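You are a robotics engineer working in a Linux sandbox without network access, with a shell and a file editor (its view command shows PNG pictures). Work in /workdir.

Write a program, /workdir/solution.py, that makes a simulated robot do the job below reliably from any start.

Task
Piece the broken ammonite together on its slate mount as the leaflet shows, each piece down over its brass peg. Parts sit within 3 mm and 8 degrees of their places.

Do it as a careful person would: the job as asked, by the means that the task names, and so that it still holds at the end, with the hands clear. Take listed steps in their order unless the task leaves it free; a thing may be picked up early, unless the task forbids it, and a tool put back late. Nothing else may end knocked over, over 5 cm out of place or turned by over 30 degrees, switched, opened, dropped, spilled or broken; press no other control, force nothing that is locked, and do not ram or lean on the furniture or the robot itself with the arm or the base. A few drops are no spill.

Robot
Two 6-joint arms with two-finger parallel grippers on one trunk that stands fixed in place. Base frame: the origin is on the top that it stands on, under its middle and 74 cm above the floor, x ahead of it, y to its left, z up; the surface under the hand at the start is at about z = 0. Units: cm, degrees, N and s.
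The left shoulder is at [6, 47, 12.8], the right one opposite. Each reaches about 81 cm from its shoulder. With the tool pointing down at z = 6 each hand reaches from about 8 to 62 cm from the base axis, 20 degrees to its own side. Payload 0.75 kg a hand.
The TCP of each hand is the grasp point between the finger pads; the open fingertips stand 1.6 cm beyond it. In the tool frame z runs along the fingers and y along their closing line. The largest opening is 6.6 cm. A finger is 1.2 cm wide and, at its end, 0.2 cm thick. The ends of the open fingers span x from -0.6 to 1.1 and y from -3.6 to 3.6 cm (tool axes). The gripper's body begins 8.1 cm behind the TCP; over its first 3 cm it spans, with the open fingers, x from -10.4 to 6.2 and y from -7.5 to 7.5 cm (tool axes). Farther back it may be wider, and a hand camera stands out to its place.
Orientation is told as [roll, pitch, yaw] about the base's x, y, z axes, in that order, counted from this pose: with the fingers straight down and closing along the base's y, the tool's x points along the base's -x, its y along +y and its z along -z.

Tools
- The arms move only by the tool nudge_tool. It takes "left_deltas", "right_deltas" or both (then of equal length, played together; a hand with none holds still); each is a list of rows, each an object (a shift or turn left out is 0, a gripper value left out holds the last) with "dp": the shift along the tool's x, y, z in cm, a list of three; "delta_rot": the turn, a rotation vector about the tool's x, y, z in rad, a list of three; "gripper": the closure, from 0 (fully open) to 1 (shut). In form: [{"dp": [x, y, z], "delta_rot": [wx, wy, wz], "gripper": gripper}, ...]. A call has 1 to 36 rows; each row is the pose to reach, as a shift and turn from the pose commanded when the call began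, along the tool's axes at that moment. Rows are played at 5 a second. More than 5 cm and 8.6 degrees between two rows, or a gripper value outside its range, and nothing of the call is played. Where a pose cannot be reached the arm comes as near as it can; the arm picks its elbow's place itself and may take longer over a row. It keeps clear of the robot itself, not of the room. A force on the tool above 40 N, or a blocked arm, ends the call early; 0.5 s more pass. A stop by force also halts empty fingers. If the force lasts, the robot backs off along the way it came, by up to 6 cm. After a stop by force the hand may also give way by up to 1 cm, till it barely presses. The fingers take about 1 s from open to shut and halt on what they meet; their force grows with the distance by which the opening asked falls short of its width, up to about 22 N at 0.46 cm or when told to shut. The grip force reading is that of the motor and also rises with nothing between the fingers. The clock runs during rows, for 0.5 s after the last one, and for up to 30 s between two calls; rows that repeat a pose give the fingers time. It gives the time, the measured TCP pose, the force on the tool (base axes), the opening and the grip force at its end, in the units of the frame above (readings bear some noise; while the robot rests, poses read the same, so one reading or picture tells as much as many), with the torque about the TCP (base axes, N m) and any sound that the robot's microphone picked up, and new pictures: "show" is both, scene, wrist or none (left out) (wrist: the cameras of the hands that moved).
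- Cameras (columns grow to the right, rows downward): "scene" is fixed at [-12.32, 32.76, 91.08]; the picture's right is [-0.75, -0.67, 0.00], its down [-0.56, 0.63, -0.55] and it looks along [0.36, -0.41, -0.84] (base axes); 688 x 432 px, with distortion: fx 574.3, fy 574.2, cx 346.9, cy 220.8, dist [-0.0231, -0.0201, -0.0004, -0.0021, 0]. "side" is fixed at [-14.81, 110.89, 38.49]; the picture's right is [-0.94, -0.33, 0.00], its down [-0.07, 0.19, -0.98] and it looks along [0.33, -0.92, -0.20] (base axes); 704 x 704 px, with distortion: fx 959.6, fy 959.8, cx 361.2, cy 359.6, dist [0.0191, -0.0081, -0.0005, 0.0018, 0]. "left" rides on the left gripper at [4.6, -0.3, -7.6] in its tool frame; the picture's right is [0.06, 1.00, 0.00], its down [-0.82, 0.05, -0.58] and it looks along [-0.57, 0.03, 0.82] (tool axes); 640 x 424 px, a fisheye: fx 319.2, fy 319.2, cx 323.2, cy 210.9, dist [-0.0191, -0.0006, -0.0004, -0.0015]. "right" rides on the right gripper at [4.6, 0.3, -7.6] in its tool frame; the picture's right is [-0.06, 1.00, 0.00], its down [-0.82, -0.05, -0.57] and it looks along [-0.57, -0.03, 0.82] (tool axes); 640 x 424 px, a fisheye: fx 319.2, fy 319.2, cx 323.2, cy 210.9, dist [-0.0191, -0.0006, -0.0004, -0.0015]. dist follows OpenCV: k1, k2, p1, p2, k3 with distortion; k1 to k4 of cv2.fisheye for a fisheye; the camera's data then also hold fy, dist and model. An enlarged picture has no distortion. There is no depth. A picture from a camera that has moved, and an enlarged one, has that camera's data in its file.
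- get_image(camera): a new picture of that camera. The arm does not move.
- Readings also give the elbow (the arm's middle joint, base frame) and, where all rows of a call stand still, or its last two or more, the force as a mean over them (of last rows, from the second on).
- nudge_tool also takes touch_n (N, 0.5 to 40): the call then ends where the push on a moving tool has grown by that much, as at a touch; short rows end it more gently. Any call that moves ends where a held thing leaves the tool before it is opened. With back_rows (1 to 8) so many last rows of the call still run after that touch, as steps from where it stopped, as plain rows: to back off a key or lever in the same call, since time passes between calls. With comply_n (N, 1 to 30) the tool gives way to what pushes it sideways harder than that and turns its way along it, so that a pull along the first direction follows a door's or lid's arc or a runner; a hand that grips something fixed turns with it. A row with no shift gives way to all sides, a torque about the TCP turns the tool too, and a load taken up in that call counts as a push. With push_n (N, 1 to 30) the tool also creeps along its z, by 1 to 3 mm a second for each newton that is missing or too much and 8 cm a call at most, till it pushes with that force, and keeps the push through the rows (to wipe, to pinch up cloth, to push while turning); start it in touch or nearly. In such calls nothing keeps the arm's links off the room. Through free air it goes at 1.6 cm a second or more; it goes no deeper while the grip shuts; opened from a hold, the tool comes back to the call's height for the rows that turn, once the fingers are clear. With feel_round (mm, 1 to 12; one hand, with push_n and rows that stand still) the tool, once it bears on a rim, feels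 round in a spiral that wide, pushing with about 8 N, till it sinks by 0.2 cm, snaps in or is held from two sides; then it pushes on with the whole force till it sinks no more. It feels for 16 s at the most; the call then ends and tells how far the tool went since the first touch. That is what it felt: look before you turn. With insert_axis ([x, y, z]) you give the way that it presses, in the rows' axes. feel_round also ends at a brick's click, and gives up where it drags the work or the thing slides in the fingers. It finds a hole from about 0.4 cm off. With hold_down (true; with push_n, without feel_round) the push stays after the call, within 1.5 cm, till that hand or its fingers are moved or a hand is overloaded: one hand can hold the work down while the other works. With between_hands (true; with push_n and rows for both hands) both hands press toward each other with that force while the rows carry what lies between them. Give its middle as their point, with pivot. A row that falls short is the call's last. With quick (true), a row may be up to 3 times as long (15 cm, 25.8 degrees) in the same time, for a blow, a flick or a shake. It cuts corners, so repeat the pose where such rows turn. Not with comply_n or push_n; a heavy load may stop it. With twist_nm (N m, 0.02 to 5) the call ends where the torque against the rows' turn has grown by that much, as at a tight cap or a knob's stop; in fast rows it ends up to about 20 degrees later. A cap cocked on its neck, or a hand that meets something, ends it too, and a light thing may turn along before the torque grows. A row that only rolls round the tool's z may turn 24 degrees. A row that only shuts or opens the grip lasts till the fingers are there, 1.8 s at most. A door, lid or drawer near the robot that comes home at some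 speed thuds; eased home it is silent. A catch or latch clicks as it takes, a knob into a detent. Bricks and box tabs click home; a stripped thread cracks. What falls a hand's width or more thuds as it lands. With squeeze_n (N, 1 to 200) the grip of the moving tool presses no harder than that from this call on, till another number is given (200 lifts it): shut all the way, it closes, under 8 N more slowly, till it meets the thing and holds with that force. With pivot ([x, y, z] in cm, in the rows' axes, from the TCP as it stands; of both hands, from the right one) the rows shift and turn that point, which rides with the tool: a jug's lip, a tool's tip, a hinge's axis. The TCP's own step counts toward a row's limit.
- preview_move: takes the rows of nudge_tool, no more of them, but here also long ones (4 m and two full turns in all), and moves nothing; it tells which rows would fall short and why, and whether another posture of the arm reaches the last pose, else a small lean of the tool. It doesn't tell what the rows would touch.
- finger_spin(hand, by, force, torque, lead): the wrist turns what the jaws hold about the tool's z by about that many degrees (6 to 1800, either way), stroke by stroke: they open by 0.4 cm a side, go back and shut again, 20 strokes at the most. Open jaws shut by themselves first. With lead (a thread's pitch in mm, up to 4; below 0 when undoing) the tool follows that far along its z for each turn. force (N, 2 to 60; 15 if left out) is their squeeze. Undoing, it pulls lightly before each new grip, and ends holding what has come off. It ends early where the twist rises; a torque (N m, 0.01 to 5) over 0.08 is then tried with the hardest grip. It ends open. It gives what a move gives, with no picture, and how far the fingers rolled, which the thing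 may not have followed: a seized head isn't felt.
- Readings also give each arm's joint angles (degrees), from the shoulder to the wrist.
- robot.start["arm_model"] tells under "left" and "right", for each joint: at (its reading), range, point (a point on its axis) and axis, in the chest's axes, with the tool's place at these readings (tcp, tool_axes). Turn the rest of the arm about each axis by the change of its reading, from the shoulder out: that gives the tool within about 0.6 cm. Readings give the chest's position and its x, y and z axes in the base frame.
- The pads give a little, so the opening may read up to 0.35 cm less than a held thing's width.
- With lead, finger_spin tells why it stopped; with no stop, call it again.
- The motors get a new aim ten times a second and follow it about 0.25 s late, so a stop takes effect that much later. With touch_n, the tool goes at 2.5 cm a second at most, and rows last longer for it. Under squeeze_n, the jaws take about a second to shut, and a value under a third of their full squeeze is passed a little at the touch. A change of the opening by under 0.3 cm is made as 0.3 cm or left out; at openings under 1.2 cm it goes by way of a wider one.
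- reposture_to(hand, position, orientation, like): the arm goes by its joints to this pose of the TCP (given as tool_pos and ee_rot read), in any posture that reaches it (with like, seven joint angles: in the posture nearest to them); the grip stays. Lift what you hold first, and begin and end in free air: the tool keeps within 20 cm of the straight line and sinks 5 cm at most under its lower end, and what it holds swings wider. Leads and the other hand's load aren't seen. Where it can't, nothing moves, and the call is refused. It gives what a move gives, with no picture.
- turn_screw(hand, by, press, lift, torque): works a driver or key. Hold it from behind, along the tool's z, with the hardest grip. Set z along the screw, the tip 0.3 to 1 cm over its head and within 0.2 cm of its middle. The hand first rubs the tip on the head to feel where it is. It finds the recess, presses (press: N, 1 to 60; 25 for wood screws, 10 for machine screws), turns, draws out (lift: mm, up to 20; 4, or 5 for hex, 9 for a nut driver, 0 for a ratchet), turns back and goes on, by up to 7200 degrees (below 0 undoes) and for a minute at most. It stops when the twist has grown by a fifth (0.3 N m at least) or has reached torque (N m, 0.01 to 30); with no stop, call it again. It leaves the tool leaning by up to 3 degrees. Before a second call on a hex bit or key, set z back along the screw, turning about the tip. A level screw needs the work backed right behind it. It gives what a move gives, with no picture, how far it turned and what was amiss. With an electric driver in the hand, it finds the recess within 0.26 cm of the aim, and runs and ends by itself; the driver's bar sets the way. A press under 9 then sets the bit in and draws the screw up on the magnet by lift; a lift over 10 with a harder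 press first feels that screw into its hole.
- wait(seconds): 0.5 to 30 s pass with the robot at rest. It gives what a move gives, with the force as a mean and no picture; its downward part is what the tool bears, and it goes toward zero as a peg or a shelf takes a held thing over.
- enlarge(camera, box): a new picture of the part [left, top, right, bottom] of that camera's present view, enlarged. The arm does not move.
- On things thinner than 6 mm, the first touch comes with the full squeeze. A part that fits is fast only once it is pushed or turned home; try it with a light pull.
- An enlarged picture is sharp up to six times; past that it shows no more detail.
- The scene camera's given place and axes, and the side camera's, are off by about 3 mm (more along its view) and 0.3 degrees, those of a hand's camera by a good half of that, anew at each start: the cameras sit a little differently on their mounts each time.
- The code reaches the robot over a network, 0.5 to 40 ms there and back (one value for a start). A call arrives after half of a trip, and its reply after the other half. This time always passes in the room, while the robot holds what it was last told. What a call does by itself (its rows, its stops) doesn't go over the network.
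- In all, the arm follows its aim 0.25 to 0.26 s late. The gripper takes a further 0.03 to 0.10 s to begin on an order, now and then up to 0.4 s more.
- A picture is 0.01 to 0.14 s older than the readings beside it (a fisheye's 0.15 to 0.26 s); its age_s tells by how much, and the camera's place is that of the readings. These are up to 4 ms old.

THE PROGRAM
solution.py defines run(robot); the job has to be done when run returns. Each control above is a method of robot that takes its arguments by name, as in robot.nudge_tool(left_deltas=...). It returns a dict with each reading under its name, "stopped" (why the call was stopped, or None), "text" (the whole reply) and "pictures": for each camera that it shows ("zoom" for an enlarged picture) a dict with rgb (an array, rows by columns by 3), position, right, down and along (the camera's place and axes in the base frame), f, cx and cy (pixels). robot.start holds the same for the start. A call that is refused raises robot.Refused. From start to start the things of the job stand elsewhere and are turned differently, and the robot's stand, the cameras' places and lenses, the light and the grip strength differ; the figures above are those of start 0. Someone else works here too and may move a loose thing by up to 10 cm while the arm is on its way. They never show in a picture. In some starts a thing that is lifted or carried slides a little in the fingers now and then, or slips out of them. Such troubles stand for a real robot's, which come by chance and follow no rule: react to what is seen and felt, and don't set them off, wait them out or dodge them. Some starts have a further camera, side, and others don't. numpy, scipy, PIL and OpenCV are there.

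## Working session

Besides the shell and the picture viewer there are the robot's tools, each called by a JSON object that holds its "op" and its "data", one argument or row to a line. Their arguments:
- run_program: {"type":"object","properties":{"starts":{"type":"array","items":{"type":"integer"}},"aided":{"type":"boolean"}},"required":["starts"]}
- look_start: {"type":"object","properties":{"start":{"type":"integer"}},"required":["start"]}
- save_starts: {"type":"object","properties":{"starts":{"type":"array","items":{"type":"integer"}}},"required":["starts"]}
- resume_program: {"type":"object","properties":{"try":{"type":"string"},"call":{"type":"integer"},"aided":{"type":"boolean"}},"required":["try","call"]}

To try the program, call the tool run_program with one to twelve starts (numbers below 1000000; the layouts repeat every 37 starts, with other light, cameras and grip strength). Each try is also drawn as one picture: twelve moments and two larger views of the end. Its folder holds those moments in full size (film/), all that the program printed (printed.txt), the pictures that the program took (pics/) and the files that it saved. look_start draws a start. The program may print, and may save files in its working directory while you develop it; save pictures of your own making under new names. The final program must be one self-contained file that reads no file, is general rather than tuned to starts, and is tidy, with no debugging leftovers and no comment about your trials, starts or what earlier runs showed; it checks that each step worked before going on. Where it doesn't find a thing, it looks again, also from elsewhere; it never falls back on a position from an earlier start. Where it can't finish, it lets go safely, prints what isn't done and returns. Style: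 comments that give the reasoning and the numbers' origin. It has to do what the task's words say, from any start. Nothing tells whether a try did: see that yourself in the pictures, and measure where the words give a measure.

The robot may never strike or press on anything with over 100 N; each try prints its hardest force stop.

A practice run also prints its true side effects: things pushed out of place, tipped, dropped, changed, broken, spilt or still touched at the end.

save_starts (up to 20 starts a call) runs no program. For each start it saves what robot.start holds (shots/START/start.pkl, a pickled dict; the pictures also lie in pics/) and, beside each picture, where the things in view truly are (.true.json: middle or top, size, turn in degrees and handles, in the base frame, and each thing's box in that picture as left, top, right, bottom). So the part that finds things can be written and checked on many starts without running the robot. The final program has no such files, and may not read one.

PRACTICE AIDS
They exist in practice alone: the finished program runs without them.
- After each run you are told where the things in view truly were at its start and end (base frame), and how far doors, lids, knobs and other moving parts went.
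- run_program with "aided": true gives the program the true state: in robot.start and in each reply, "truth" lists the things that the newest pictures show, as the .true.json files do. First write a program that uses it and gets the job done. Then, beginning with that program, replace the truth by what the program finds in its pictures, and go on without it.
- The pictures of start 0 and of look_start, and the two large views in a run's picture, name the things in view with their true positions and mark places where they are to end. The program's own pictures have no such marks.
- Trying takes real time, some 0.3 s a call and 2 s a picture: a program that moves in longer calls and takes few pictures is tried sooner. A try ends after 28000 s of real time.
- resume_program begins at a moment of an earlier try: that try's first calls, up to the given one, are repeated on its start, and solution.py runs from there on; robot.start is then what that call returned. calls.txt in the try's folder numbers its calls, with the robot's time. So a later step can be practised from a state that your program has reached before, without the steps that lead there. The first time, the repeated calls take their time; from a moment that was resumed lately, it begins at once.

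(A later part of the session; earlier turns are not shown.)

```bash
cd /workdir; cat > /tmp/a.py <<'E'
import pickle, json, numpy as np
import os
for i in range(40):
    t=json.load(open(f'shots/{i}/pics/000_scene.true.json'))['things']
    s=pickle.load(open(f'shots/{i}/start.pkl','rb'))
    print(i, s['left_tool_pos'], s['right_tool_pos'], s['pictures']['scene']['position'], s['pictures']['scene']['f'], s['pictures']['scene']['rgb'].shape, s['pictures']['left']['f'],s['pictures']['left']['rgb'].shape, s['chest position'], s['arm_model']['left']['point'][1])
    print('    ', ' | '.join(f"{x['name'][:8]} {x.get('centre')} {x.get('yaw')}" if 'size' in x else str(x) for x in t if x['name']!='ammonite piece'))
    print('    ',[x['size'][0] for x in t if x['name']=='ammonite piece'], set(x['tilt'] for x in t if x['name']=='ammonite piece'))
E
python3 /tmp/a.py
```

```text
0 [35.8, 21.66, 21.53] [33.7, -10.99, 21.45] [-12.32  32.76  91.08] 574.3 (432, 688, 3) 319.2 (424, 640, 3) [-0.01, 0.01, 12.78] [6.0, 47.0, 0.0]
     slate mo [32.5, -6.0, 1.8] -90.0 | fossil b [33.5, 21.5, 0.4] -90.0 | ammonite [61.5, -7.1, 13.3] -91.0 | fossil b [33.5, -33.5, 0.4] -90.0
     [10.4, 9.4, 8.5, 7.6, 6.8, 6.2, 5.6, 5.0, 4.5] {0}
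1 [36.42, 20.63, 21.49] [34.58, -7.61, 21.36] [-43.99  66.74  97.42] 574.3 (432, 688, 3) 319.2 (424, 640, 3) [-0.0, -0.01, 12.8] [6.0, 47.0, 0.0]
     slate mo [32.5, -6.0, 1.8] -90.0 | fossil b [33.7, 22.0, 0.4] -94.0 | ammonite [59.9, -2.0, 13.3] -88.0 | fossil b [33.9, -34.3, 0.4] -90.0
     [10.4, 9.4, 8.5, 7.6, 6.8, 6.2, 5.6, 5.0, 4.5] {0}
2 [34.4, 23.86, 23.53] [34.75, -6.8, 21.38] [-21.63  35.7   86.74] 574.3 (432, 688, 3) 319.2 (424, 640, 3) [0.01, -0.01, 12.8] [6.0, 47.0, 0.0]
     slate mo [32.8, -4.8, 1.8] -89.0 | fossil b [33.5, 21.5, 0.4] -90.0 | ammonite [62.1, -3.1, 13.3] -89.0 | fossil b [33.5, -33.5, 0.4] -90.0
     [10.4, 9.4, 8.5, 7.6, 6.8, 6.2, 5.6, 5.0, 4.5] {0}
3 [34.25, 24.09, 21.54] [34.66, -7.35, 21.34] [-18.02  50.51  80.81] 574.3 (432, 688, 3) 319.2 (424, 640, 3) [-0.0, 0.0, 12.81] [6.0, 47.0, 0.0]
     slate mo [34.4, -5.0, 1.8] -90.0 | fossil b [33.5, 21.5, 0.4] -90.0 | ammonite [62.1, 1.0, 13.3] -88.0 | fossil b [33.3, -32.3, 0.4] -87.0
     [10.4, 9.4, 8.5, 7.6, 6.8, 6.2, 5.6, 5.0, 4.5] {0}
4 [38.92, 38.51, 23.88] [39.55, -47.01, 20.44] [-35.46  47.81  74.61] 574.3 (432, 688, 3) 319.2 (424, 640, 3) [-0.0, -0.02, 12.79] [6.0, 47.0, 0.0]
     slate mo [33.5, 4.8, 1.8] -87.0 | {'name': 'duster', 'centre': [29.7, -49.6, 2.3], 'corners': [[25.6, -58.2, 0.1], [34.2, -57.5, 2.2], [31.3, -38.8, 0.9], [27.9, -39.3, 0.1]], 'top_z': 6.3, 'own_corners': [[35.3, -48.7, 0.1], [30.0, -58.4, 0.8], [25.6, -58.2, 0.1], [31.3, -38.8, 0.9]], 'lies_open': 0.19, 'box': [441, 121, 515, 174]} | fossil b [33.3, 31.8, 0.4] -90.0 | fossil b [34.3, -23.3, 0.4] -93.0 | ammonite [60.4, 8.3, 13.3] -87.0
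     [10.4, 9.4, 8.5, 7.6, 6.8, 6.2, 5.6, 5.0, 4.5] {0}
5 [30.63, 28.56, 33.66] [35.0, -5.56, 21.32] [70.92 52.5  79.78] 437.9 (432, 688, 3) 319.2 (424, 640, 3) [0.0, 0.0, 12.81] [6.0, 47.0, 0.0]
     slate mo [32.5, -1.0, 1.8] -90.0 | ammonite [59.5, -1.2, 13.3] -87.0 | fossil b [33.5, -28.5, 0.4] -90.0 | fossil b [33.5, 26.5, 0.4] -90.0
     [10.4, 9.4, 8.5, 7.6, 6.8, 6.2, 5.6, 5.0, 4.5] {0}
6 [35.29, 34.33, 26.85] [28.98, -0.62, 21.34] [-30.41  57.89  67.41] 574.3 (432, 688, 3) 319.2 (424, 640, 3) [0.01, -0.01, 12.81] [6.0, 47.0, 0.0]
     slate mo [29.8, -1.5, 1.8] -88.0 | fossil b [33.3, 26.2, 0.4] -88.0 | ammonite [60.1, -0.3, 13.3] -93.0 | fossil b [33.5, -28.5, 0.4] -90.0
     [10.4, 9.4, 8.5, 7.6, 6.8, 6.2, 5.6, 5.0, 4.5] {0, 8}
7 [36.95, 19.66, 21.51] [27.89, -8.0, 26.96] [-25.56  37.34  81.65] 574.3 (432, 688, 3) 319.2 (424, 640, 3) [-0.0, -0.02, 12.81] [6.0, 47.0, 0.0]
     slate mo [32.5, -6.0, 1.8] -90.0 | fossil b [33.2, 22.9, 0.4] -86.0 | ammonite [60.3, -2.7, 13.3] -84.0 | fossil b [33.5, -33.5, 0.4] -90.0
     [10.4, 9.4, 8.5, 7.6, 6.8, 6.2, 5.6, 5.0, 4.5] {0, 11}
8 [36.53, 47.77, 31.37] [28.99, -0.49, 21.4] [-53.04 115.11 117.89] 574.3 (432, 688, 3) 319.2 (424, 640, 3) [-0.02, -0.0, 12.79] [6.0, 47.0, 0.0]
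     slate mo [24.9, 4.2, 1.8] -171.0 | fossil b [33.5, -23.5, 0.4] -90.0 | ammonite [61.8, 5.7, 13.3] -92.0 | fossil b [33.5, 31.5, 0.4] -90.0
     [10.4, 9.4, 8.5, 7.6, 6.8, 6.2, 5.6, 5.0, 4.5] {0}
9 [30.52, 18.11, 28.25] [34.22, -9.15, 21.37] [ -37.35 -120.93  119.81] 574.3 (432, 688, 3) 319.2 (424, 640, 3) [-0.01, 0.02, 12.8] [6.0, 47.0, 0.0]
     slate mo [30.4, -6.9, 1.8] -90.0 | ammonite [59.3, -9.6, 13.3] -92.0 | fossil b [33.5, 21.6, 0.4] -86.0 | fossil b [33.5, -33.5, 0.4] -90.0
     [10.4, 9.4, 8.5, 7.6, 6.8, 6.2, 5.6, 5.0, 4.5] {0}
10 [37.72, 18.19, 21.57] [33.55, -11.49, 24.76] [ -5.46 112.72 128.42] 574.3 (432, 688, 3) 319.2 (424, 640, 3) [0.0, -0.0, 12.8] [6.0, 47.0, 0.0]
     slate mo [28.6, -8.4, 1.8] 2.0 | fossil b [33.5, 21.5, 0.4] -90.0 | ammonite [62.2, -4.9, 13.3] -88.0 | fossil b [33.5, -33.5, 0.4] -90.0
     [10.4, 9.4, 8.5, 7.6, 6.8, 6.2, 5.6, 5.0, 4.5] {0}
11 [35.82, 32.12, 27.77] [28.98, -1.1, 21.26] [-8.8  46.48 93.77] 574.3 (432, 688, 3) 319.2 (424, 640, 3) [-0.02, 0.01, 12.81] [6.0, 47.0, 0.0]
     slate mo [32.5, -1.0, 1.8] -90.0 | fossil b [33.9, 26.6, 0.4] -91.0 | ammonite [60.9, 3.0, 13.3] -86.0 | fossil b [33.5, -28.5, 0.4] -90.0
     [10.4, 9.4, 8.5, 7.6, 6.8, 6.2, 5.6, 5.0, 4.5] {0}
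12 [33.26, 12.21, 21.38] [32.67, -13.49, 21.4] [ 1.65 85.86 98.53] 574.3 (432, 688, 3) 319.2 (424, 640, 3) [-0.01, 0.01, 12.81] [6.0, 47.0, 0.0]
     slate mo [34.2, -11.4, 1.8] -89.0 | fossil b [33.5, 16.5, 0.4] -90.0 | ammonite [60.1, -7.9, 13.3] -95.0 | fossil b [33.5, -38.5, 0.4] -90.0
     [10.4, 9.4, 8.5, 7.6, 6.8, 6.2, 5.6, 5.0, 4.5] {0}
13 [34.57, 23.61, 25.36] [34.26, -9.03, 21.52] [-57.51 -74.82  86.46] 574.3 (432, 688, 3) 319.2 (424, 640, 3) [0.01, -0.01, 12.78] [6.0, 47.0, 0.0]
     slate mo [31.9, -5.6, 1.8] 4.0 | fossil b [33.6, 22.2, 0.4] -92.0 | ammonite [59.9, 0.4, 13.3] -95.0 | fossil b [33.5, -33.5, 0.4] -90.0
     [10.4, 9.4, 8.5, 7.6, 6.8, 6.2, 5.6, 5.0, 4.5] {0, 13}
14 [33.72, 24.8, 27.86] [28.62, -4.77, 21.35] [-56.13 -96.6  133.75] 574.3 (432, 688, 3) 319.2 (424, 640, 3) [-0.02, 0.01, 12.78] [6.0, 47.0, 0.0]
     slate mo [28.0, -6.2, 1.8] -90.0 | fossil b [33.8, 23.4, 0.4] -91.0 | ammonite [61.5, 1.8, 13.3] -89.0 | fossil b [33.0, -34.1, 0.4] -86.0
     [10.4, 9.4, 8.5, 7.6, 6.8, 6.2, 5.6, 5.0, 4.5] {0}
15 [28.96, 20.47, 29.73] [28.15, -7.27, 26.13] [43.28 45.78 91.81] 484.8 (432, 688, 3) 319.2 (424, 640, 3) [-0.01, -0.01, 12.81] [6.0, 47.0, 0.0]
     slate mo [34.0, -4.9, 1.8] -4.0 | fossil b [33.5, 21.5, 0.4] -90.0 | fossil b [33.5, -33.5, 0.4] -90.0 | ammonite [61.1, 0.9, 13.3] -88.0
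     [10.4, 9.4, 8.5, 7.6, 6.8, 6.2, 5.6, 5.0, 4.5] {0, 24}
16 [29.68, 19.47, 27.89] [34.5, -8.1, 21.44] [-44.91 -88.47 145.86] 574.3 (432, 688, 3) 319.2 (424, 640, 3) [-0.01, 0.01, 12.79] [6.0, 47.0, 0.0]
     slate mo [32.1, -6.6, 1.8] 6.0 | fossil b [33.2, 20.7, 0.4] -88.0 | ammonite [62.0, -3.6, 13.3] -90.0 | fossil b [33.5, -33.5, 0.4] -90.0
     [10.4, 9.4, 8.5, 7.6, 6.8, 6.2, 5.6, 5.0, 4.5] {8, 0}
17 [28.56, 21.06, 31.22] [28.53, -5.45, 26.44] [ 67.83 -41.83  88.62] 446.7 (432, 688, 3) 319.2 (424, 640, 3) [0.01, 0.0, 12.81] [6.0, 47.0, 0.0]
     slate mo [31.8, -5.6, 1.8] -90.0 | fossil b [33.5, 21.5, 0.4] -90.0 | ammonite [61.0, -4.1, 13.3] -92.0 | fossil b [33.2, -34.8, 0.4] -86.0
     [10.4, 9.4, 8.5, 7.6, 6.8, 6.2, 5.6, 5.0, 4.5] {0}
18 [26.72, 23.33, 31.82] [35.25, -3.77, 21.29] [-33.08 -84.21  96.22] 574.3 (432, 688, 3) 319.2 (424, 640, 3) [-0.0, 0.02, 12.81] [6.0, 47.0, 0.0]
     slate mo [32.5, -1.0, 1.8] -90.0 | ammonite [61.3, 0.1, 13.3] -85.0 | fossil b [33.5, -28.5, 0.4] -90.0 | fossil b [33.5, 26.5, 0.4] -90.0
     [10.4, 9.4, 8.5, 7.6, 6.8, 6.2, 5.6, 5.0, 4.5] {0}
19 [35.4, 22.34, 21.54] [33.56, -11.37, 21.46] [-43.32 -85.09  96.09] 574.3 (432, 688, 3) 319.2 (424, 640, 3) [0.0, 0.0, 12.78] [6.0, 47.0, 0.0]
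     slate mo [32.5, -6.0, 1.8] -90.0 | fossil b [33.5, 21.5, 0.4] -90.0 | ammonite [60.9, -9.6, 13.3] -87.0 | fossil b [33.5, -33.5, 0.4] -90.0
     [10.4, 9.4, 8.5, 7.6, 6.8, 6.2, 5.6, 5.0, 4.5] {0}
20 [34.66, 23.4, 25.61] [34.46, -8.16, 21.33] [ 40.53 -77.27  73.77] 441.7 (432, 688, 3) 319.2 (424, 640, 3) [0.01, -0.01, 12.79] [6.0, 47.0, 0.0]
     slate mo [33.1, -5.6, 1.8] -88.0 | fossil b [33.5, 21.5, 0.4] -90.0 | ammonite [62.1, -9.1, 13.3] -90.0 | fossil b [33.5, -33.5, 0.4] -90.0
     [10.4, 9.4, 8.5, 7.6, 6.8, 6.2, 5.6, 5.0, 4.5] {0}
21 [28.82, 20.67, 29.01] [34.03, -9.79, 21.39] [58.77 71.56 63.59] 574.3 (432, 688, 3) 319.2 (424, 640, 3) [-0.01, 0.0, 12.8] [6.0, 47.0, 0.0]
     slate mo [32.2, -5.2, 1.8] -90.0 | fossil b [33.5, 21.5, 0.4] -90.0 | ammonite [62.0, -0.6, 13.3] -88.0 | fossil b [34.2, -34.8, 0.4] -95.0
     [10.4, 9.4, 8.5, 7.6, 6.8, 6.2, 5.6, 5.0, 4.5] {0}
22 [28.77, 20.77, 29.75] [34.84, -6.42, 21.35] [-46.11 -88.8  136.35] 574.3 (432, 688, 3) 319.2 (424, 640, 3) [-0.02, -0.02, 12.8] [6.0, 47.0, 0.0]
     slate mo [31.4, -0.7, 1.8] -90.0 | fossil b [33.5, -28.0, 0.4] -86.0 | fossil b [34.3, 27.0, 0.4] -91.0 | ammonite [62.1, 1.4, 13.3] -87.0
     [10.4, 9.4, 8.5, 7.6, 6.8, 6.2, 5.6, 5.0, 4.5] {0}
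23 [36.33, 46.64, 30.88] [28.96, 1.06, 21.3] [-77.14 133.72 156.76] 574.3 (432, 688, 3) 319.2 (424, 640, 3) [0.01, 0.01, 12.79] [6.0, 47.0, 0.0]
     slate mo [34.3, 9.6, 1.8] -90.0 | fossil b [33.5, -18.5, 0.4] -90.0 | fossil b [34.0, 37.0, 0.4] -93.0 | ammonite [61.4, 8.3, 13.3] -88.0
     [10.4, 9.4, 8.5, 7.6, 6.8, 6.2, 5.6, 5.0, 4.5] {0, 12}
24 [30.7, 17.72, 28.5] [34.92, -5.77, 21.35] [-40.6  -61.37 112.83] 574.3 (432, 688, 3) 319.2 (424, 640, 3) [0.01, 0.0, 12.8] [6.0, 47.0, 0.0]
     slate mo [31.5, -6.7, 1.8] -87.0 | fossil b [33.8, 21.9, 0.4] -93.0 | ammonite [61.2, -1.8, 13.3] -94.0 | fossil b [33.5, -33.5, 0.4] -90.0
     [10.4, 9.4, 8.5, 7.6, 6.8, 6.2, 5.6, 5.0, 4.5] {0}
25 [33.52, 11.49, 21.47] [33.95, -9.86, 21.43] [ 53.77 -75.27  65.52] 481.3 (432, 688, 3) 319.2 (424, 640, 3) [-0.01, -0.0, 12.77] [6.0, 47.0, 0.0]
     slate mo [32.5, -11.0, 1.8] -90.0 | fossil b [33.5, 16.5, 0.4] -90.0 | ammonite [59.4, -2.1, 13.3] -94.0 | fossil b [33.5, -38.5, 0.4] -90.0
     [10.4, 9.4, 8.5, 7.6, 6.8, 6.2, 5.6, 5.0, 4.5] {0}
26 [40.05, 26.04, 21.47] [34.22, -9.12, 21.41] [-38.5  -82.43 152.8 ] 574.3 (432, 688, 3) 319.2 (424, 640, 3) [0.01, 0.0, 12.8] [6.0, 47.0, 0.0]
     slate mo [32.5, -6.0, 1.8] -90.0 | fossil b [33.5, 21.5, 0.4] -90.0 | ammonite [59.3, -6.9, 13.3] -89.0 | fossil b [33.5, -33.5, 0.4] -90.0
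     [10.4, 9.4, 8.5, 7.6, 6.8, 6.2, 5.6, 5.0, 4.5] {0}
27 [31.74, 15.75, 28.12] [33.69, -10.79, 21.42] [71.27 51.33 69.85] 523.4 (432, 688, 3) 319.2 (424, 640, 3) [-0.0, -0.02, 12.79] [6.0, 47.0, 0.0]
     slate mo [30.8, -6.2, 1.8] -87.0 | fossil b [33.5, 21.5, 0.4] -90.0 | ammonite [61.2, -5.8, 13.3] -93.0 | fossil b [34.6, -33.7, 0.4] -87.0
     [10.4, 9.4, 8.5, 7.6, 6.8, 6.2, 5.6, 5.0, 4.5] {0}
28 [29.69, 19.38, 29.15] [33.91, -10.22, 21.41] [-25.2   49.21  68.61] 574.3 (432, 688, 3) 319.2 (424, 640, 3) [-0.01, -0.01, 12.8] [6.0, 47.0, 0.0]
     slate mo [26.3, -5.3, 1.8] -89.0 | fossil b [33.1, 22.5, 0.4] -85.0 | ammonite [61.0, -5.3, 13.3] -85.0 | fossil b [33.5, -33.5, 0.4] -90.0
     [10.4, 9.4, 8.5, 7.6, 6.8, 6.2, 5.6, 5.0, 4.5] {0}
29 [37.21, 27.86, 24.27] [34.92, -6.06, 21.33] [-28.87 -92.46 154.33] 574.3 (432, 688, 3) 319.2 (424, 640, 3) [0.01, -0.02, 12.79] [6.0, 47.0, 0.0]
     slate mo [32.6, -5.9, 1.8] -96.0 | fossil b [33.5, 21.5, 0.4] -90.0 | ammonite [60.6, -9.9, 13.3] -90.0 | fossil b [33.5, -33.5, 0.4] -90.0
     [10.4, 9.4, 8.5, 7.6, 6.8, 6.2, 5.6, 5.0, 4.5] {0}
30 [42.28, 34.99, 21.53] [35.0, -5.65, 23.65] [ 71.5  -45.27  80.56] 460.5 (432, 688, 3) 319.2 (424, 640, 3) [-0.02, 0.02, 12.8] [6.0, 47.0, 0.0]
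     slate mo [34.5, -4.9, 1.8] -91.0 | fossil b [33.1, 22.9, 0.4] -87.0 | ammonite [60.9, 0.0, 13.3] -90.0 | fossil b [33.0, -33.2, 0.4] -92.0
     [10.4, 9.4, 8.5, 7.6, 6.8, 6.2, 5.6, 5.0, 4.5] {0}
31 [35.22, 22.61, 21.56] [34.84, -6.32, 21.33] [-16.05  39.6   84.41] 561.7 (432, 688, 3) 319.2 (424, 640, 3) [-0.01, -0.0, 12.81] [6.0, 47.0, 0.0]
     slate mo [33.7, -6.6, 1.8] -89.0 | fossil b [33.7, 22.6, 0.4] -91.0 | ammonite [61.4, -8.5, 13.3] -93.0 | fossil b [33.5, -33.5, 0.4] -90.0
     [10.4, 9.4, 8.5, 7.6, 6.8, 6.2, 5.6, 5.0, 4.5] {0}
32 [31.23, 16.82, 28.45] [33.4, -11.76, 21.47] [-19.44  33.55  89.52] 560.3 (432, 688, 3) 319.2 (424, 640, 3) [0.0, -0.0, 12.79] [6.0, 47.0, 0.0]
     slate mo [31.6, -6.2, 1.8] -91.0 | fossil b [32.3, 21.8, 0.4] -97.0 | ammonite [60.5, -10.0, 13.3] -86.0 | fossil b [33.5, -33.5, 0.4] -90.0
     [10.4, 9.4, 8.5, 7.6, 6.8, 6.2, 5.6, 5.0, 4.5] {0, 8}
33 [38.05, 41.61, 28.77] [39.62, -47.01, 20.45] [-20.66 -61.94  75.64] 574.3 (432, 688, 3) 319.2 (424, 640, 3) [0.03, 0.0, 12.8] [6.0, 47.0, 0.0]
     slate mo [32.5, 4.0, 1.8] -90.0 | {'name': 'duster', 'centre': [29.7, -49.6, 2.3], 'corners': [[25.6, -58.2, 0.1], [34.2, -57.5, 2.2], [31.3, -38.8, 0.9], [27.9, -39.3, 0.1]], 'top_z': 6.3, 'own_corners': [[35.3, -48.7, 0.1], [30.0, -58.4, 0.8], [25.6, -58.2, 0.1], [31.3, -38.8, 0.9]], 'lies_open': 0.19, 'box': [474, 404, 602, 445]} | fossil b [33.5, 31.5, 0.4] -90.0 | fossil b [33.6, -24.7, 0.4] -90.0
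     [10.4, 9.4, 8.5, 7.6, 6.8, 6.2, 5.6, 5.0, 4.5] {0, 22}
34 [34.16, 24.12, 27.2] [34.31, -8.65, 21.34] [-27.64  48.    73.06] 574.3 (432, 688, 3) 319.2 (424, 640, 3) [-0.02, 0.01, 12.81] [6.0, 47.0, 0.0]
     slate mo [28.4, -5.6, 1.8] -91.0 | fossil b [33.5, 21.5, 0.4] -90.0 | ammonite [59.6, 5.8, 13.3] -90.0 | fossil b [33.5, -33.5, 0.4] -90.0
     [10.4, 9.4, 8.5, 7.6, 6.8, 6.2, 5.6, 5.0, 4.5] {0}
35 [32.06, 33.24, 30.57] [39.6, -46.96, 20.46] [-55.35 -70.34  90.05] 574.3 (432, 688, 3) 319.2 (424, 640, 3) [0.01, -0.01, 12.81] [6.0, 47.0, 0.0]
     slate mo [33.1, 8.5, 1.8] -94.0 | {'name': 'duster', 'centre': [29.7, -44.6, 2.3], 'corners': [[25.6, -53.2, 0.1], [34.2, -52.5, 2.2], [31.3, -33.8, 0.9], [27.9, -34.3, 0.1]], 'top_z': 6.3, 'own_corners': [[35.3, -43.7, 0.1], [30.0, -53.4, 0.8], [25.6, -53.2, 0.1], [31.3, -33.8, 0.9]], 'lies_open': 0.19, 'box': [434, 325, 531, 389]} | fossil b [33.5, 36.5, 0.4] -90.0 | fossil b [33.5, -18.5, 0.4] -90.0 | ammonite [61.8, 8.4, 13.3] -93.0
     [10.4, 9.4, 8.5, 7.6, 6.8, 6.2, 5.6, 5.0, 4.5] {0}
36 [29.5, 19.7, 29.66] [34.19, -9.29, 21.39] [-39.04  49.13  65.73] 574.3 (432, 688, 3) 319.2 (424, 640, 3) [0.0, -0.01, 12.82] [6.0, 47.0, 0.0]
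     slate mo [30.0, -5.7, 1.8] -89.0 | ammonite [58.6, -3.5, 13.3] -90.0 | fossil b [33.4, 21.5, 0.4] -91.0 | fossil b [33.7, -35.1, 0.4] -88.0
     [10.4, 9.4, 8.5, 7.6, 6.8, 6.2, 5.6, 5.0, 4.5] {0}
37 [30.09, 18.74, 29.71] [33.63, -11.21, 24.11] [ -58.08 -100.43  125.88] 574.3 (432, 688, 3) 319.2 (424, 640, 3) [-0.0, 0.02, 12.8] [6.0, 47.0, 0.0]
     slate mo [32.5, -6.0, 1.8] -90.0 | fossil b [33.5, 21.5, 0.4] -90.0 | ammonite [61.5, -7.1, 13.3] -91.0 | fossil b [33.5, -33.5, 0.4] -90.0
     [10.4, 9.4, 8.5, 7.6, 6.8, 6.2, 5.6, 5.0, 4.5] {0}
38 [30.28, 18.38, 24.83] [34.34, -8.7, 21.39] [ 70.77 -66.49  65.6 ] 464.0 (432, 688, 3) 319.2 (424, 640, 3) [-0.03, -0.0, 12.81] [6.0, 47.0, 0.0]
     slate mo [32.5, -6.0, 1.8] -90.0 | fossil b [33.7, 22.0, 0.4] -94.0 | ammonite [59.9, -2.0, 13.3] -88.0 | fossil b [33.9, -34.3, 0.4] -90.0
     [10.4, 9.4, 8.5, 7.6, 6.8, 6.2, 5.6, 5.0, 4.5] {0}
39 [34.71, 23.4, 25.34] [33.96, -9.91, 21.38] [-24.13 -72.58 113.87] 574.3 (432, 688, 3) 319.2 (424, 640, 3) [0.02, 0.01, 12.8] [6.0, 47.0, 0.0]
     slate mo [32.8, -4.8, 1.8] -89.0 | fossil b [33.5, 21.5, 0.4] -90.0 | ammonite [62.1, -3.1, 13.3] -89.0 | fossil b [33.5, -33.5, 0.4] -90.0
     [10.4, 9.4, 8.5, 7.6, 6.8, 6.2, 5.6, 5.0, 4.5] {0}
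```

```bash
cd /workdir; mkdir -p dev/v; cat > dev/mont.py <<'E'
import sys, cv2, numpy as np
def mont(ims, cols, out, scale=1.0, labels=None):
    ims=[cv2.imread(i) if isinstance(i,str) else i for i in ims]
    ims=[cv2.resize(i,None,fx=scale,fy=scale,interpolation=cv2.INTER_AREA if scale<1 else cv2.INTER_CUBIC) for i in ims]
    h=max(i.shape[0] for i in ims); w=max(i.shape[1] for i in ims)
    rows=(len(ims)+cols-1)//cols
    M=np.zeros((rows*h,cols*w,3),np.uint8)
    for k,i in enumerate(ims):
        r,c=divmod(k,cols); M[r*h:r*h+i.shape[0],c*w:c*w+i.shape[1]]=i
        if labels: cv2.putText(M,str(labels[k]),(c*w+3,r*h+14),0,0.5,(0,255,255),1)
    cv2.imwrite(out,M)
if __name__=='__main__':
    out,cols,scale=sys.argv[1],int(sys.argv[2]),float(sys.argv[3])
    fs=sys.argv[4:]
    mont(fs,cols,out,scale,[f[-28:] for f in fs])
E
python3 dev/mont.py dev/v/a.png 3 0.9 shots/{1,4,5,8,10,15,16,23,33}/pics/000_scene.png
```

```text
(no output)
```

View /workdir/dev/v/a.png

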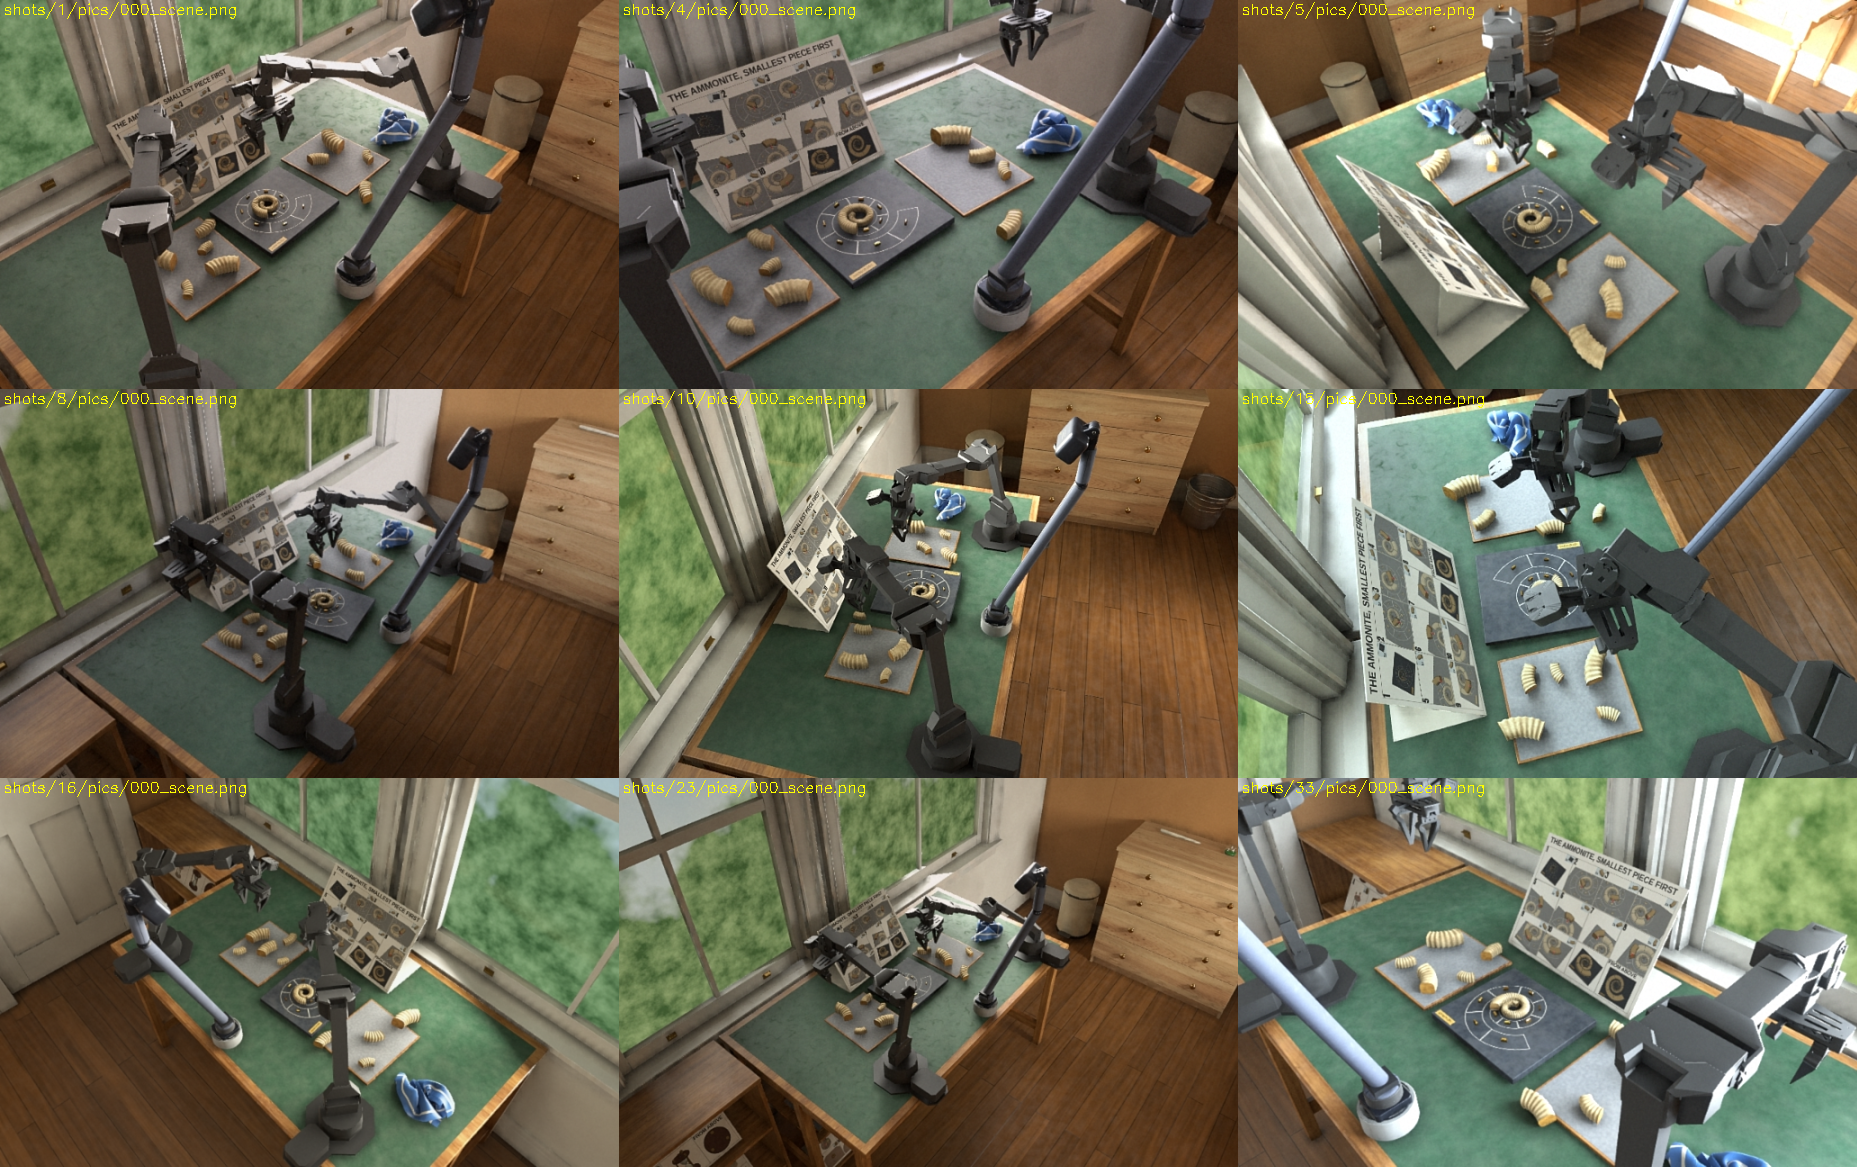

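```bash
cd /workdir; cat > /tmp/a.py <<'E'
import pickle, json, numpy as np
import os
for i in range(37):
    t=json.load(open(f'shots/{i}/pics/000_scene.true.json'))['things']
    print(i,' '.join(f"({x['centre'][0]:.0f},{x['centre'][1]:.0f},{x['foot_top_z'][0]:.1f},{x['yaw']:.0f}{'' if not x['tilt'] else ' T%d'%x['tilt']})" for x in t[::-1] if x['name']=='ammonite piece'))
E
python3 /tmp/a.py
cat > solution.py <<'E'
import numpy as np, json
def run(robot):
    s=robot.start
    print(json.dumps(s.get('truth')))
    print([m for m in dir(robot) if not m.startswith('_')])
    r=robot.nudge_tool(left_deltas=[{"dp":[k*1.0,k*2.5,-k*0.8]} for k in range(1,11)], right_deltas=[{"dp":[k*1.0,-k*3.5,-k*0.8]} for k in range(1,11)], show="scene")
    print(r['text']); print(r.keys())
    r=robot.enlarge(camera="scene",box=[40,0,320,230])
    print(r['text'], {k:v for k,v in r['pictures']['zoom'].items() if k!='rgb'}, r['pictures']['zoom']['rgb'].shape)
    r=robot.enlarge(camera="scene",box=[230,160,380,280])
    print(r['text'], {k:v for k,v in r['pictures']['zoom'].items() if k!='rgb'}, r['pictures']['zoom']['rgb'].shape)
    r=robot.enlarge(camera="side",box=[230,400,360,490])
    r=robot.enlarge(camera="side",box=[90,450,330,560])
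    r=robot.enlarge(camera="scene",box=[100,250,270,380])
    r=robot.enlarge(camera="left",box=[200,0,440,220])
    print(r['text'], {k:v for k,v in r['pictures']['zoom'].items() if k!='rgb'}, r['pictures']['zoom']['rgb'].shape)
E
```

```text
0 (35,11,0.8,-33) (29,27,0.8,46) (26,-40,0.8,-30) (43,18,0.8,39) (36,-28,0.8,-146) (24,-27,0.8,166) (26,17,0.8,-110) (39,26,0.8,10) (43,-38,0.8,-158)
1 (34,17,0.8,-79) (27,29,0.8,156) (26,-40,0.8,-30) (40,13,0.8,103) (37,-29,0.8,-127) (17,-27,0.0,-44) (26,18,0.8,-114) (40,26,0.8,6) (39,-39,0.8,-15)
2 (37,14,0.8,92) (31,28,0.8,69) (26,-40,0.8,-30) (42,16,0.8,80) (39,-25,0.8,-44) (16,-24,0.0,24) (26,13,0.8,-2) (44,29,0.8,134) (36,-39,0.8,-98)
3 (34,16,0.8,60) (27,28,0.8,160) (26,-39,0.8,-27) (44,14,0.8,138) (36,-23,0.8,16) (21,-25,0.8,130) (26,17,0.8,-110) (36,28,0.8,133) (45,-39,0.8,169)
4 (34,27,0.8,-75) (25,37,0.8,44) (26,-29,0.8,-33) (42,25,0.8,27) (34,-29,0.8,70) (13,-16,0.0,114) (26,28,0.8,-110) (36,37,0.8,20) (44,-29,0.8,-119)
5 (37,16,0.8,-122) (26,23,0.8,-44) (26,-35,0.8,-30) (45,18,0.8,98) (30,-24,0.8,65) (13,-19,0.0,100) (35,30,0.8,68) (45,34,0.8,-84) (43,-33,0.8,33)
6 (35,18,0.8,28) (31,29,0.8,79) (26,-35,0.8,-30) (42,21,0.8,82) (27,-27,0.8,44) (18,-21,-0.2,-133 T8) (26,20,0.8,132) (40,32,0.8,61) (41,-36,0.8,-38)
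7 (34,18,0.8,-71) (29,27,0.8,14) (26,-40,0.8,-30) (40,14,0.8,75) (43,-25,0.8,20) (25,-26,0.8,172) (27,16,0.8,111) (42,25,0.8,-114) (47,-40,-0.2,57 T11)
8 (34,27,0.8,-75) (27,38,0.8,160) (26,-30,0.8,-30) (41,25,0.8,-111) (44,-14,0.8,158) (26,-16,0.8,21) (26,27,0.8,-110) (39,36,0.8,10) (39,-28,0.8,-15)
9 (35,13,0.8,-94) (26,26,0.8,167) (26,-40,0.8,-30) (43,16,0.8,120) (41,-28,0.8,-144) (26,-31,0.8,108) (26,17,0.8,-106) (44,27,0.8,-31) (38,-41,0.8,18)
10 (44,7,0.0,8) (28,29,0.8,-87) (26,-40,0.8,-30) (41,13,0.8,10) (32,-30,0.8,160) (22,-28,0.8,-31) (27,19,0.8,72) (39,26,0.8,10) (39,-41,0.8,6)
11 (34,16,0.8,167) (33,34,0.8,-93) (26,-35,0.8,-30) (45,21,0.8,27) (28,-20,0.8,-151) (14,-17,0.0,-6) (26,23,0.8,-111) (41,31,0.8,-17) (43,-34,0.8,-47)
12 (36,16,0.8,155) (29,20,0.8,176) (26,-45,0.8,-30) (42,9,0.8,133) (40,-31,0.8,29) (21,-32,0.8,-51) (32,7,0.8,8) (45,24,0.8,123) (42,-42,0.8,20)
13 (34,17,0.8,-77) (27,29,0.8,158) (26,-40,0.8,-30) (45,16,0.8,96) (34,-35,0.8,80) (26,-26,0.8,160) (26,18,0.8,-112) (40,26,0.8,8) (48,-39,-0.2,85 T13)
14 (34,17,0.8,-88) (28,26,0.8,108) (26,-41,0.8,-26) (40,15,0.8,98) (43,-27,0.8,-31) (23,-28,0.8,17) (27,17,0.8,-69) (45,27,0.8,11) (46,-39,0.8,6)
15 (34,17,0.8,-75) (27,28,0.8,160) (13,-23,0.0,-116) (40,16,0.8,-95) (43,-28,0.8,39) (26,-21,-0.5,-175 T24) (26,17,0.8,-110) (44,27,0.8,173) (46,-40,0.8,-161)
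16 (35,12,0.8,162) (26,27,0.8,162) (26,-40,0.8,-30) (44,18,0.8,-170) (35,-34,0.8,145) (22,-24,0.8,-1) (34,20,0.8,3) (36,27,0.8,-15) (48,-37,-0.1,-8 T8)
17 (34,21,0.8,18) (27,28,0.8,160) (26,-39,0.8,-179) (42,16,0.8,80) (32,-26,0.8,48) (20,-29,0.8,-172) (26,17,0.8,-110) (45,27,0.8,-120) (36,-39,0.8,131)
18 (36,24,0.8,171) (27,33,0.8,160) (26,-35,0.8,-30) (38,17,0.8,-122) (36,-19,0.8,-27) (17,-21,0.0,-103) (26,22,0.8,-110) (39,31,0.8,10) (42,-35,0.8,5)
19 (34,17,0.8,-75) (27,28,0.8,160) (26,-40,0.8,-30) (44,12,0.8,155) (42,-23,0.8,2) (16,-27,0.0,-81) (26,17,0.8,-110) (36,26,0.8,157) (46,-38,0.8,180)
20 (35,22,0.8,69) (37,14,0.8,-106) (26,-40,0.8,-30) (45,17,0.8,43) (45,-26,0.8,-115) (22,-28,0.8,-99) (26,17,0.8,-110) (46,28,0.8,110) (45,-37,0.8,27)
21 (36,15,0.8,121) (31,28,0.8,-95) (26,-40,0.8,-35) (45,17,0.8,-138) (33,-30,0.8,58) (26,-26,0.8,-80) (26,17,0.8,-110) (39,26,0.8,10) (58,-35,0.0,-158)
22 (35,22,0.8,-76) (28,33,0.8,159) (26,-35,0.8,-26) (42,20,0.8,-62) (44,-22,0.8,23) (24,-20,0.8,-145) (27,23,0.8,-111) (44,31,0.8,-123) (35,-34,0.8,-85)
23 (33,28,0.8,109) (31,43,0.8,52) (26,-25,0.8,-30) (41,29,0.8,-79) (43,-12,0.8,51) (19,-11,-0.3,-44 T12) (26,33,0.8,-113) (43,40,0.8,178) (33,-13,0.8,173)
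24 (36,20,0.8,159) (27,26,0.8,10) (26,-40,0.8,-30) (42,16,0.8,77) (32,-26,0.8,147) (14,-22,0.0,85) (26,18,0.8,-113) (45,26,0.8,-88) (37,-38,0.8,157)
25 (35,6,0.8,61) (27,23,0.8,160) (26,-45,0.8,-30) (42,11,0.8,80) (41,-32,0.8,-79) (22,-29,0.8,175) (26,12,0.8,-110) (39,21,0.8,10) (30,-36,0.8,-173)
26 (35,12,0.8,-109) (27,28,0.8,160) (26,-40,0.8,-30) (43,12,0.8,173) (40,-25,0.8,40) (15,-28,0.0,-135) (26,17,0.8,-110) (39,26,0.8,133) (36,-39,0.8,84)
27 (34,17,0.8,-75) (27,28,0.8,160) (16,-26,0.0,47) (42,16,0.8,80) (39,-28,0.8,-157) (26,-30,0.8,140) (26,17,0.8,-110) (40,24,0.8,174) (43,-37,0.8,-169)
28 (34,18,0.8,-70) (27,28,0.8,157) (26,-35,0.8,168) (41,20,0.8,-159) (38,-25,0.8,-89) (22,-27,0.8,-98) (26,18,0.8,-105) (38,27,0.8,15) (41,-40,0.8,-110)
29 (33,25,0.8,-14) (26,28,0.8,-170) (24,-25,0.8,121) (43,13,0.8,-14) (42,-30,0.8,-163) (14,-26,0.0,89) (26,17,0.8,-110) (42,28,0.8,9) (41,-40,0.8,12)
30 (35,16,0.8,164) (26,29,0.8,163) (26,-32,0.8,-60) (42,18,0.8,83) (42,-23,0.8,177) (16,-24,0.0,115) (26,17,0.8,-144) (40,28,0.8,-98) (37,-35,0.8,115)
31 (34,18,0.8,-76) (36,27,0.8,93) (26,-40,0.8,-30) (28,24,0.8,98) (46,-28,0.8,112) (25,-26,0.8,42) (26,14,0.8,30) (45,27,0.8,41) (40,-41,0.8,-68)
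32 (32,12,0.8,-31) (41,19,0.8,164) (25,-38,0.8,-28) (40,13,0.8,-175) (35,-26,0.8,12) (18,-26,0.0,-177 T8) (29,21,0.8,-82) (44,28,0.8,172) (40,-39,0.8,165)
33 (34,22,0.8,128) (27,38,0.8,160) (26,-25,0.8,84) (45,26,0.8,15) (44,-16,0.8,-100) (19,-18,-0.3,-89 T22) (26,27,0.8,-110) (39,39,0.8,152) (41,-30,0.8,-95)
34 (34,17,0.8,-75) (27,28,0.8,160) (26,-40,0.8,-30) (43,16,0.8,-106) (37,-30,0.8,165) (14,-27,0.0,-132) (26,17,0.8,-110) (39,26,0.8,10) (36,-40,0.8,17)
35 (36,28,0.8,-63) (29,44,0.8,-43) (26,-25,0.8,-30) (43,28,0.8,-45) (44,-16,0.8,170) (26,-14,0.8,70) (27,35,0.8,-156) (46,38,0.8,100) (37,-25,0.8,-30)
36 (34,14,0.8,115) (29,23,0.8,118) (25,-26,0.8,-73) (44,17,0.8,170) (34,-27,0.8,-54) (14,-23,0.0,-177) (26,15,0.8,5) (38,25,0.8,-172) (47,-41,0.8,-7)
```

{"op": "run_program", "data": {
  "starts": [0],
  "aided": true
}}

```text
start 0: the program ran to its end; ended at 3 s after 7 calls; force stops 0; side effects: none; picture: runs/003_start0/film.png
truly, at the start (base frame, cm): slate mount middle [32.5, -6.0, 1.8], turned -90.0 degrees; ammonite piece middle [43.2, -37.7, 2.8], turned -158.0 degrees; ammonite piece middle [39.3, 26.0, 2.7], turned 10.0 degrees; ammonite piece middle [26.1, 17.4, 2.5], turned -110.0 degrees; ammonite piece middle [24.3, -26.7, 2.4], turned 166.0 degrees; ammonite piece middle [36.5, -28.0, 2.2], turned -146.0 degrees; ammonite piece middle [42.8, 18.2, 2.1], turned 39.0 degrees; ammonite piece middle [25.8, -39.7, 2.0], turned -30.0 degrees; ammonite piece middle [29.1, 27.4, 1.9], turned 46.0 degrees; ammonite piece middle [34.7, 11.3, 1.8], turned -33.0 degrees; fossil board middle [33.5, 21.5, 0.4], turned -90.0 degrees; ammonite leaflet middle [61.5, -7.1, 13.3], turned -91.0 degrees; fossil board middle [33.5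, -33.5, 0.4], turned -90.0 degrees
truly, at the end (base frame, cm): slate mount middle [32.5, -6.0, 1.8], turned -90.0 degrees; ammonite piece middle [43.2, -37.7, 2.8], turned -158.0 degrees; ammonite piece middle [39.3, 26.0, 2.7], turned 10.0 degrees; ammonite piece middle [26.1, 17.4, 2.5], turned -110.0 degrees; ammonite piece middle [24.3, -26.7, 2.4], turned 166.0 degrees; ammonite piece middle [36.5, -28.0, 2.2], turned -146.0 degrees; ammonite piece middle [42.8, 18.2, 2.1], turned 39.0 degrees; ammonite piece middle [25.8, -39.7, 2.0], turned -30.0 degrees; ammonite piece middle [29.1, 27.4, 1.9], turned 46.0 degrees; ammonite piece middle [34.7, 11.3, 1.8], turned -33.0 degrees; duster middle [29.7, -59.6, 2.3], its own corners [[35.3, -58.7, 0.1], [30.1, -68.4, 0.8], [25.6, -68.2, 0.1], [31.3, -48.8, 0.9]], 19% lying open; fossil board middle [33.5, -33.5, 0.4], turned -90.0 degrees; fossil board middle [33.5, 21.5, 0.4], turned -90.0 degrees
_z": [0.0, 0.8]}, {"name": "ammonite leaflet", "centre": [61.5, -7.1, 13.3], "size": [42.0, 19.3, 26.5], "yaw": -91.0, "tilt": 0, "foot_top_z": [0.0, 26.5]}, {"name": "fossil board", "centre": [33.5, -33.5, 0.4], "size": [22.0, 26.0, 0.8], "yaw": -90.0, "tilt": 0, "foot_top_z": [0.0, 0.8]}]
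['Refused', 'start']
time_s: 2.6
left_tool_pos: [26.18, 46.62, 29.55]
left_ee_rot: [-0.3, 0.7, -0.1]
left_wrist_force: [4.1, -0.5, 3.0]
left_wrist_torque: [0.02, -0.18, 0.03]
left_grip_width: 6.6
left_finger_force: 0.2
left_joint angles: [0.8, -27.6, 0.0, 103.4, 0.3, 105.0, 0.7]
left_elbow: [-2.6, 47.09, 42.1]
right_tool_pos: [23.97, -46.05, 29.67]
right_ee_rot: [0.3, 0.3, 0.0]
right_wrist_force: [3.4, -0.1, 1.3]
right_wrist_torque: [-0.03, -0.21, -0.01]
right_grip_width: 6.6
right_finger_force: 0.0
right_joint angles: [2.7, -31.8, 0.0, 105.9, 0.3, 106.2, 2.7]
right_elbow: [-4.69, -47.5, 41.4]
left joints allow a turn about the tool's z of: [170.0, -170.0]
right joints allow a turn about the tool's z of: [170.0, -170.0]
chest position: [-0.01, 0.01, 12.78]
chest axes: [[1.0, 0.0, 0.0], [0.0, 1.0, 0.0], [0.0, 0.0, 1.0]]
dict_keys(['stopped', 'text', 'time_s', 'left_tool_pos', 'left_ee_rot', 'left_wrist_force', 'left_wrist_torque', 'left_grip_width', 'left_finger_force', 'left_joint angles', 'left_elbow', 'right_tool_pos', 'right_ee_rot', 'right_wrist_force', 'right_wrist_torque', 'right_grip_width', 'right_finger_force', 'right_joint angles', 'right_elbow', "left joints allow a turn about the tool's z of", "right joints allow a turn about the tool's z of", 'chest position', 'chest axes', 'truth', 'pictures'])
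1.86 times; it has an f, cx and cy of its own {'position': array([-12.32,  32.76,  91.08]), 'right': array([-0.7464, -0.6655,  0.    ]), 'down': array([-0.5578,  0.6255, -0.5455]), 'along': array([ 0.3631, -0.4072, -0.8381]), 'f': 1069.3, 'cx': 657.5, 'cy': 415.8, 'age_s': 0.023} (433, 688, 3)
3.61 times; it has an f, cx and cy of its own {'position': array([-12.32,  32.76,  91.08]), 'right': array([-0.7464, -0.6655,  0.    ]), 'down': array([-0.5578,  0.6255, -0.5455]), 'along': array([ 0.3631, -0.4072, -0.8381]), 'f': 2071.5, 'cx': 495.1, 'cy': 219.4, 'age_s': 0.043} (433, 688, 3)
2.09 times; it has an f, cx and cy of its own {'position': array([21.55, 46.47, 37.19]), 'right': array([-0.0613,  0.9981, -0.0039]), 'down': array([0.8245, 0.0528, 0.5634]), 'along': array([ 0.5626,  0.0313, -0.8262]), 'f': 668.5, 'cx': 329.6, 'cy': 592.2, 'age_s': 0.223} (640, 640, 3)
```

```bash
cd /workdir; ls runs/003_start0 runs/003_start0/pics; cat runs/003_start0/calls.txt; head -c 2500 runs/003_start0/printed.txt; python3 dev/mont.py dev/v/a.png 3 1 runs/003_start0/pics/*zoom*.png
```

```text
runs/003_start0:
calls.txt
film
film.png
pics
printed.txt
solution.py

runs/003_start0/pics:
000_left.json
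000_left.png
000_right.json
000_right.png
000_scene.json
000_scene.png
000_side.json
000_side.png
001_scene.json
001_scene.png
002_zoom.json
002_zoom.png
003_zoom.json
003_zoom.png
004_zoom.json
004_zoom.png
005_zoom.json
005_zoom.png
006_zoom.json
006_zoom.png
007_zoom.json
007_zoom.png
1 2.6 s nudge_tool
2 2.6 s enlarge
3 2.6 s enlarge
4 2.6 s enlarge
5 2.7 s enlarge
6 2.7 s enlarge
7 2.7 s enlarge
[{"name": "slate mount", "centre": [32.5, -6.0, 1.8], "size": [27.0, 24.0, 3.5], "yaw": -90.0, "tilt": 0, "foot_top_z": [0.0, 3.5]}, {"name": "ammonite piece", "centre": [43.2, -37.7, 2.8], "size": [10.4, 5.3, 4.1], "yaw": -158.0, "tilt": 0, "foot_top_z": [0.8, 4.9]}, {"name": "ammonite piece", "centre": [39.3, 26.0, 2.7], "size": [9.4, 4.8, 3.7], "yaw": 10.0, "tilt": 0, "foot_top_z": [0.8, 4.5]}, {"name": "ammonite piece", "centre": [26.1, 17.4, 2.5], "size": [8.5, 4.4, 3.4], "yaw": -110.0, "tilt": 0, "foot_top_z": [0.8, 4.2]}, {"name": "ammonite piece", "centre": [24.3, -26.7, 2.4], "size": [7.6, 4.0, 3.1], "yaw": 166.0, "tilt": 0, "foot_top_z": [0.8, 3.9]}, {"name": "ammonite piece", "centre": [36.5, -28.0, 2.2], "size": [6.8, 3.7, 2.8], "yaw": -146.0, "tilt": 0, "foot_top_z": [0.8, 3.6]}, {"name": "ammonite piece", "centre": [42.8, 18.2, 2.1], "size": [6.2, 3.4, 2.6], "yaw": 39.0, "tilt": 0, "foot_top_z": [0.8, 3.4]}, {"name": "ammonite piece", "centre": [25.8, -39.7, 2.0], "size": [5.6, 3.1, 2.4], "yaw": -30.0, "tilt": 0, "foot_top_z": [0.8, 3.2]}, {"name": "ammonite piece", "centre": [29.1, 27.4, 1.9], "size": [5.0, 2.8, 2.2], "yaw": 46.0, "tilt": 0, "foot_top_z": [0.8, 3.0]}, {"name": "ammonite piece", "centre": [34.7, 11.3, 1.8], "size": [4.5, 2.6, 2.0], "yaw": -33.0, "tilt": 0, "foot_top_z": [0.8, 2.9]}, {"name": "fossil board", "centre": [33.5, 21.5, 0.4], "size":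 [22.0, 26.0, 0.8], "yaw": -90.0, "tilt": 0, "foot_top_z": [0.0, 0.8]}, {"name": "ammonite leaflet", "centre": [61.5, -7.1, 13.3], "size": [42.0, 19.3, 26.5], "yaw": -91.0, "tilt": 0, "foot_top_z": [0.0, 26.5]}, {"name": "fossil board", "centre": [33.5, -33.5, 0.4], "size": [22.0, 26.0, 0.8], "yaw": -90.0, "tilt": 0, "foot_top_z": [0.0, 0.8]}]
['Refused', 'start']
time_s: 2.6
left_tool_pos: [26.18, 46.62, 29.55]
left_ee_rot: [-0.3, 0.7, -0.1]
left_wrist_force: [4.1, -0.5, 3.0]
left_wrist_torque: [0.02, -0.18, 0.03]
left_grip_width: 6.6
left_finger_force: 0.2
left_joint angles: [0.8, -27.6, 0.0, 103.4, 0.3, 105.0, 0.7]
left_elbow: [-2.6, 47.09, 42.1]
right_tool_pos: [23.97, -46.05, 29.67]
right_ee_rot: [0.3, 0.3, 0.0]
right_wrist_force: [3.4, -0.1, 1.3]
right_wrist_torque: [-0.03, -0.21, -0.01]
right_grip_width: 6.6
right_finger_force: 0.0
right_joint angles: [2.7, -31.8, 0.0, 105.9, 0.3, 106.2, 2.7]
right_elbow: [-4.69, -47.5, 41.4]
left joints allow a turn about the tool's z of: [170.0, -170.0]
right joints allow a turn about the tool's z of: [170.0, -170.0]
chest position: [-0.01, 0.01
```

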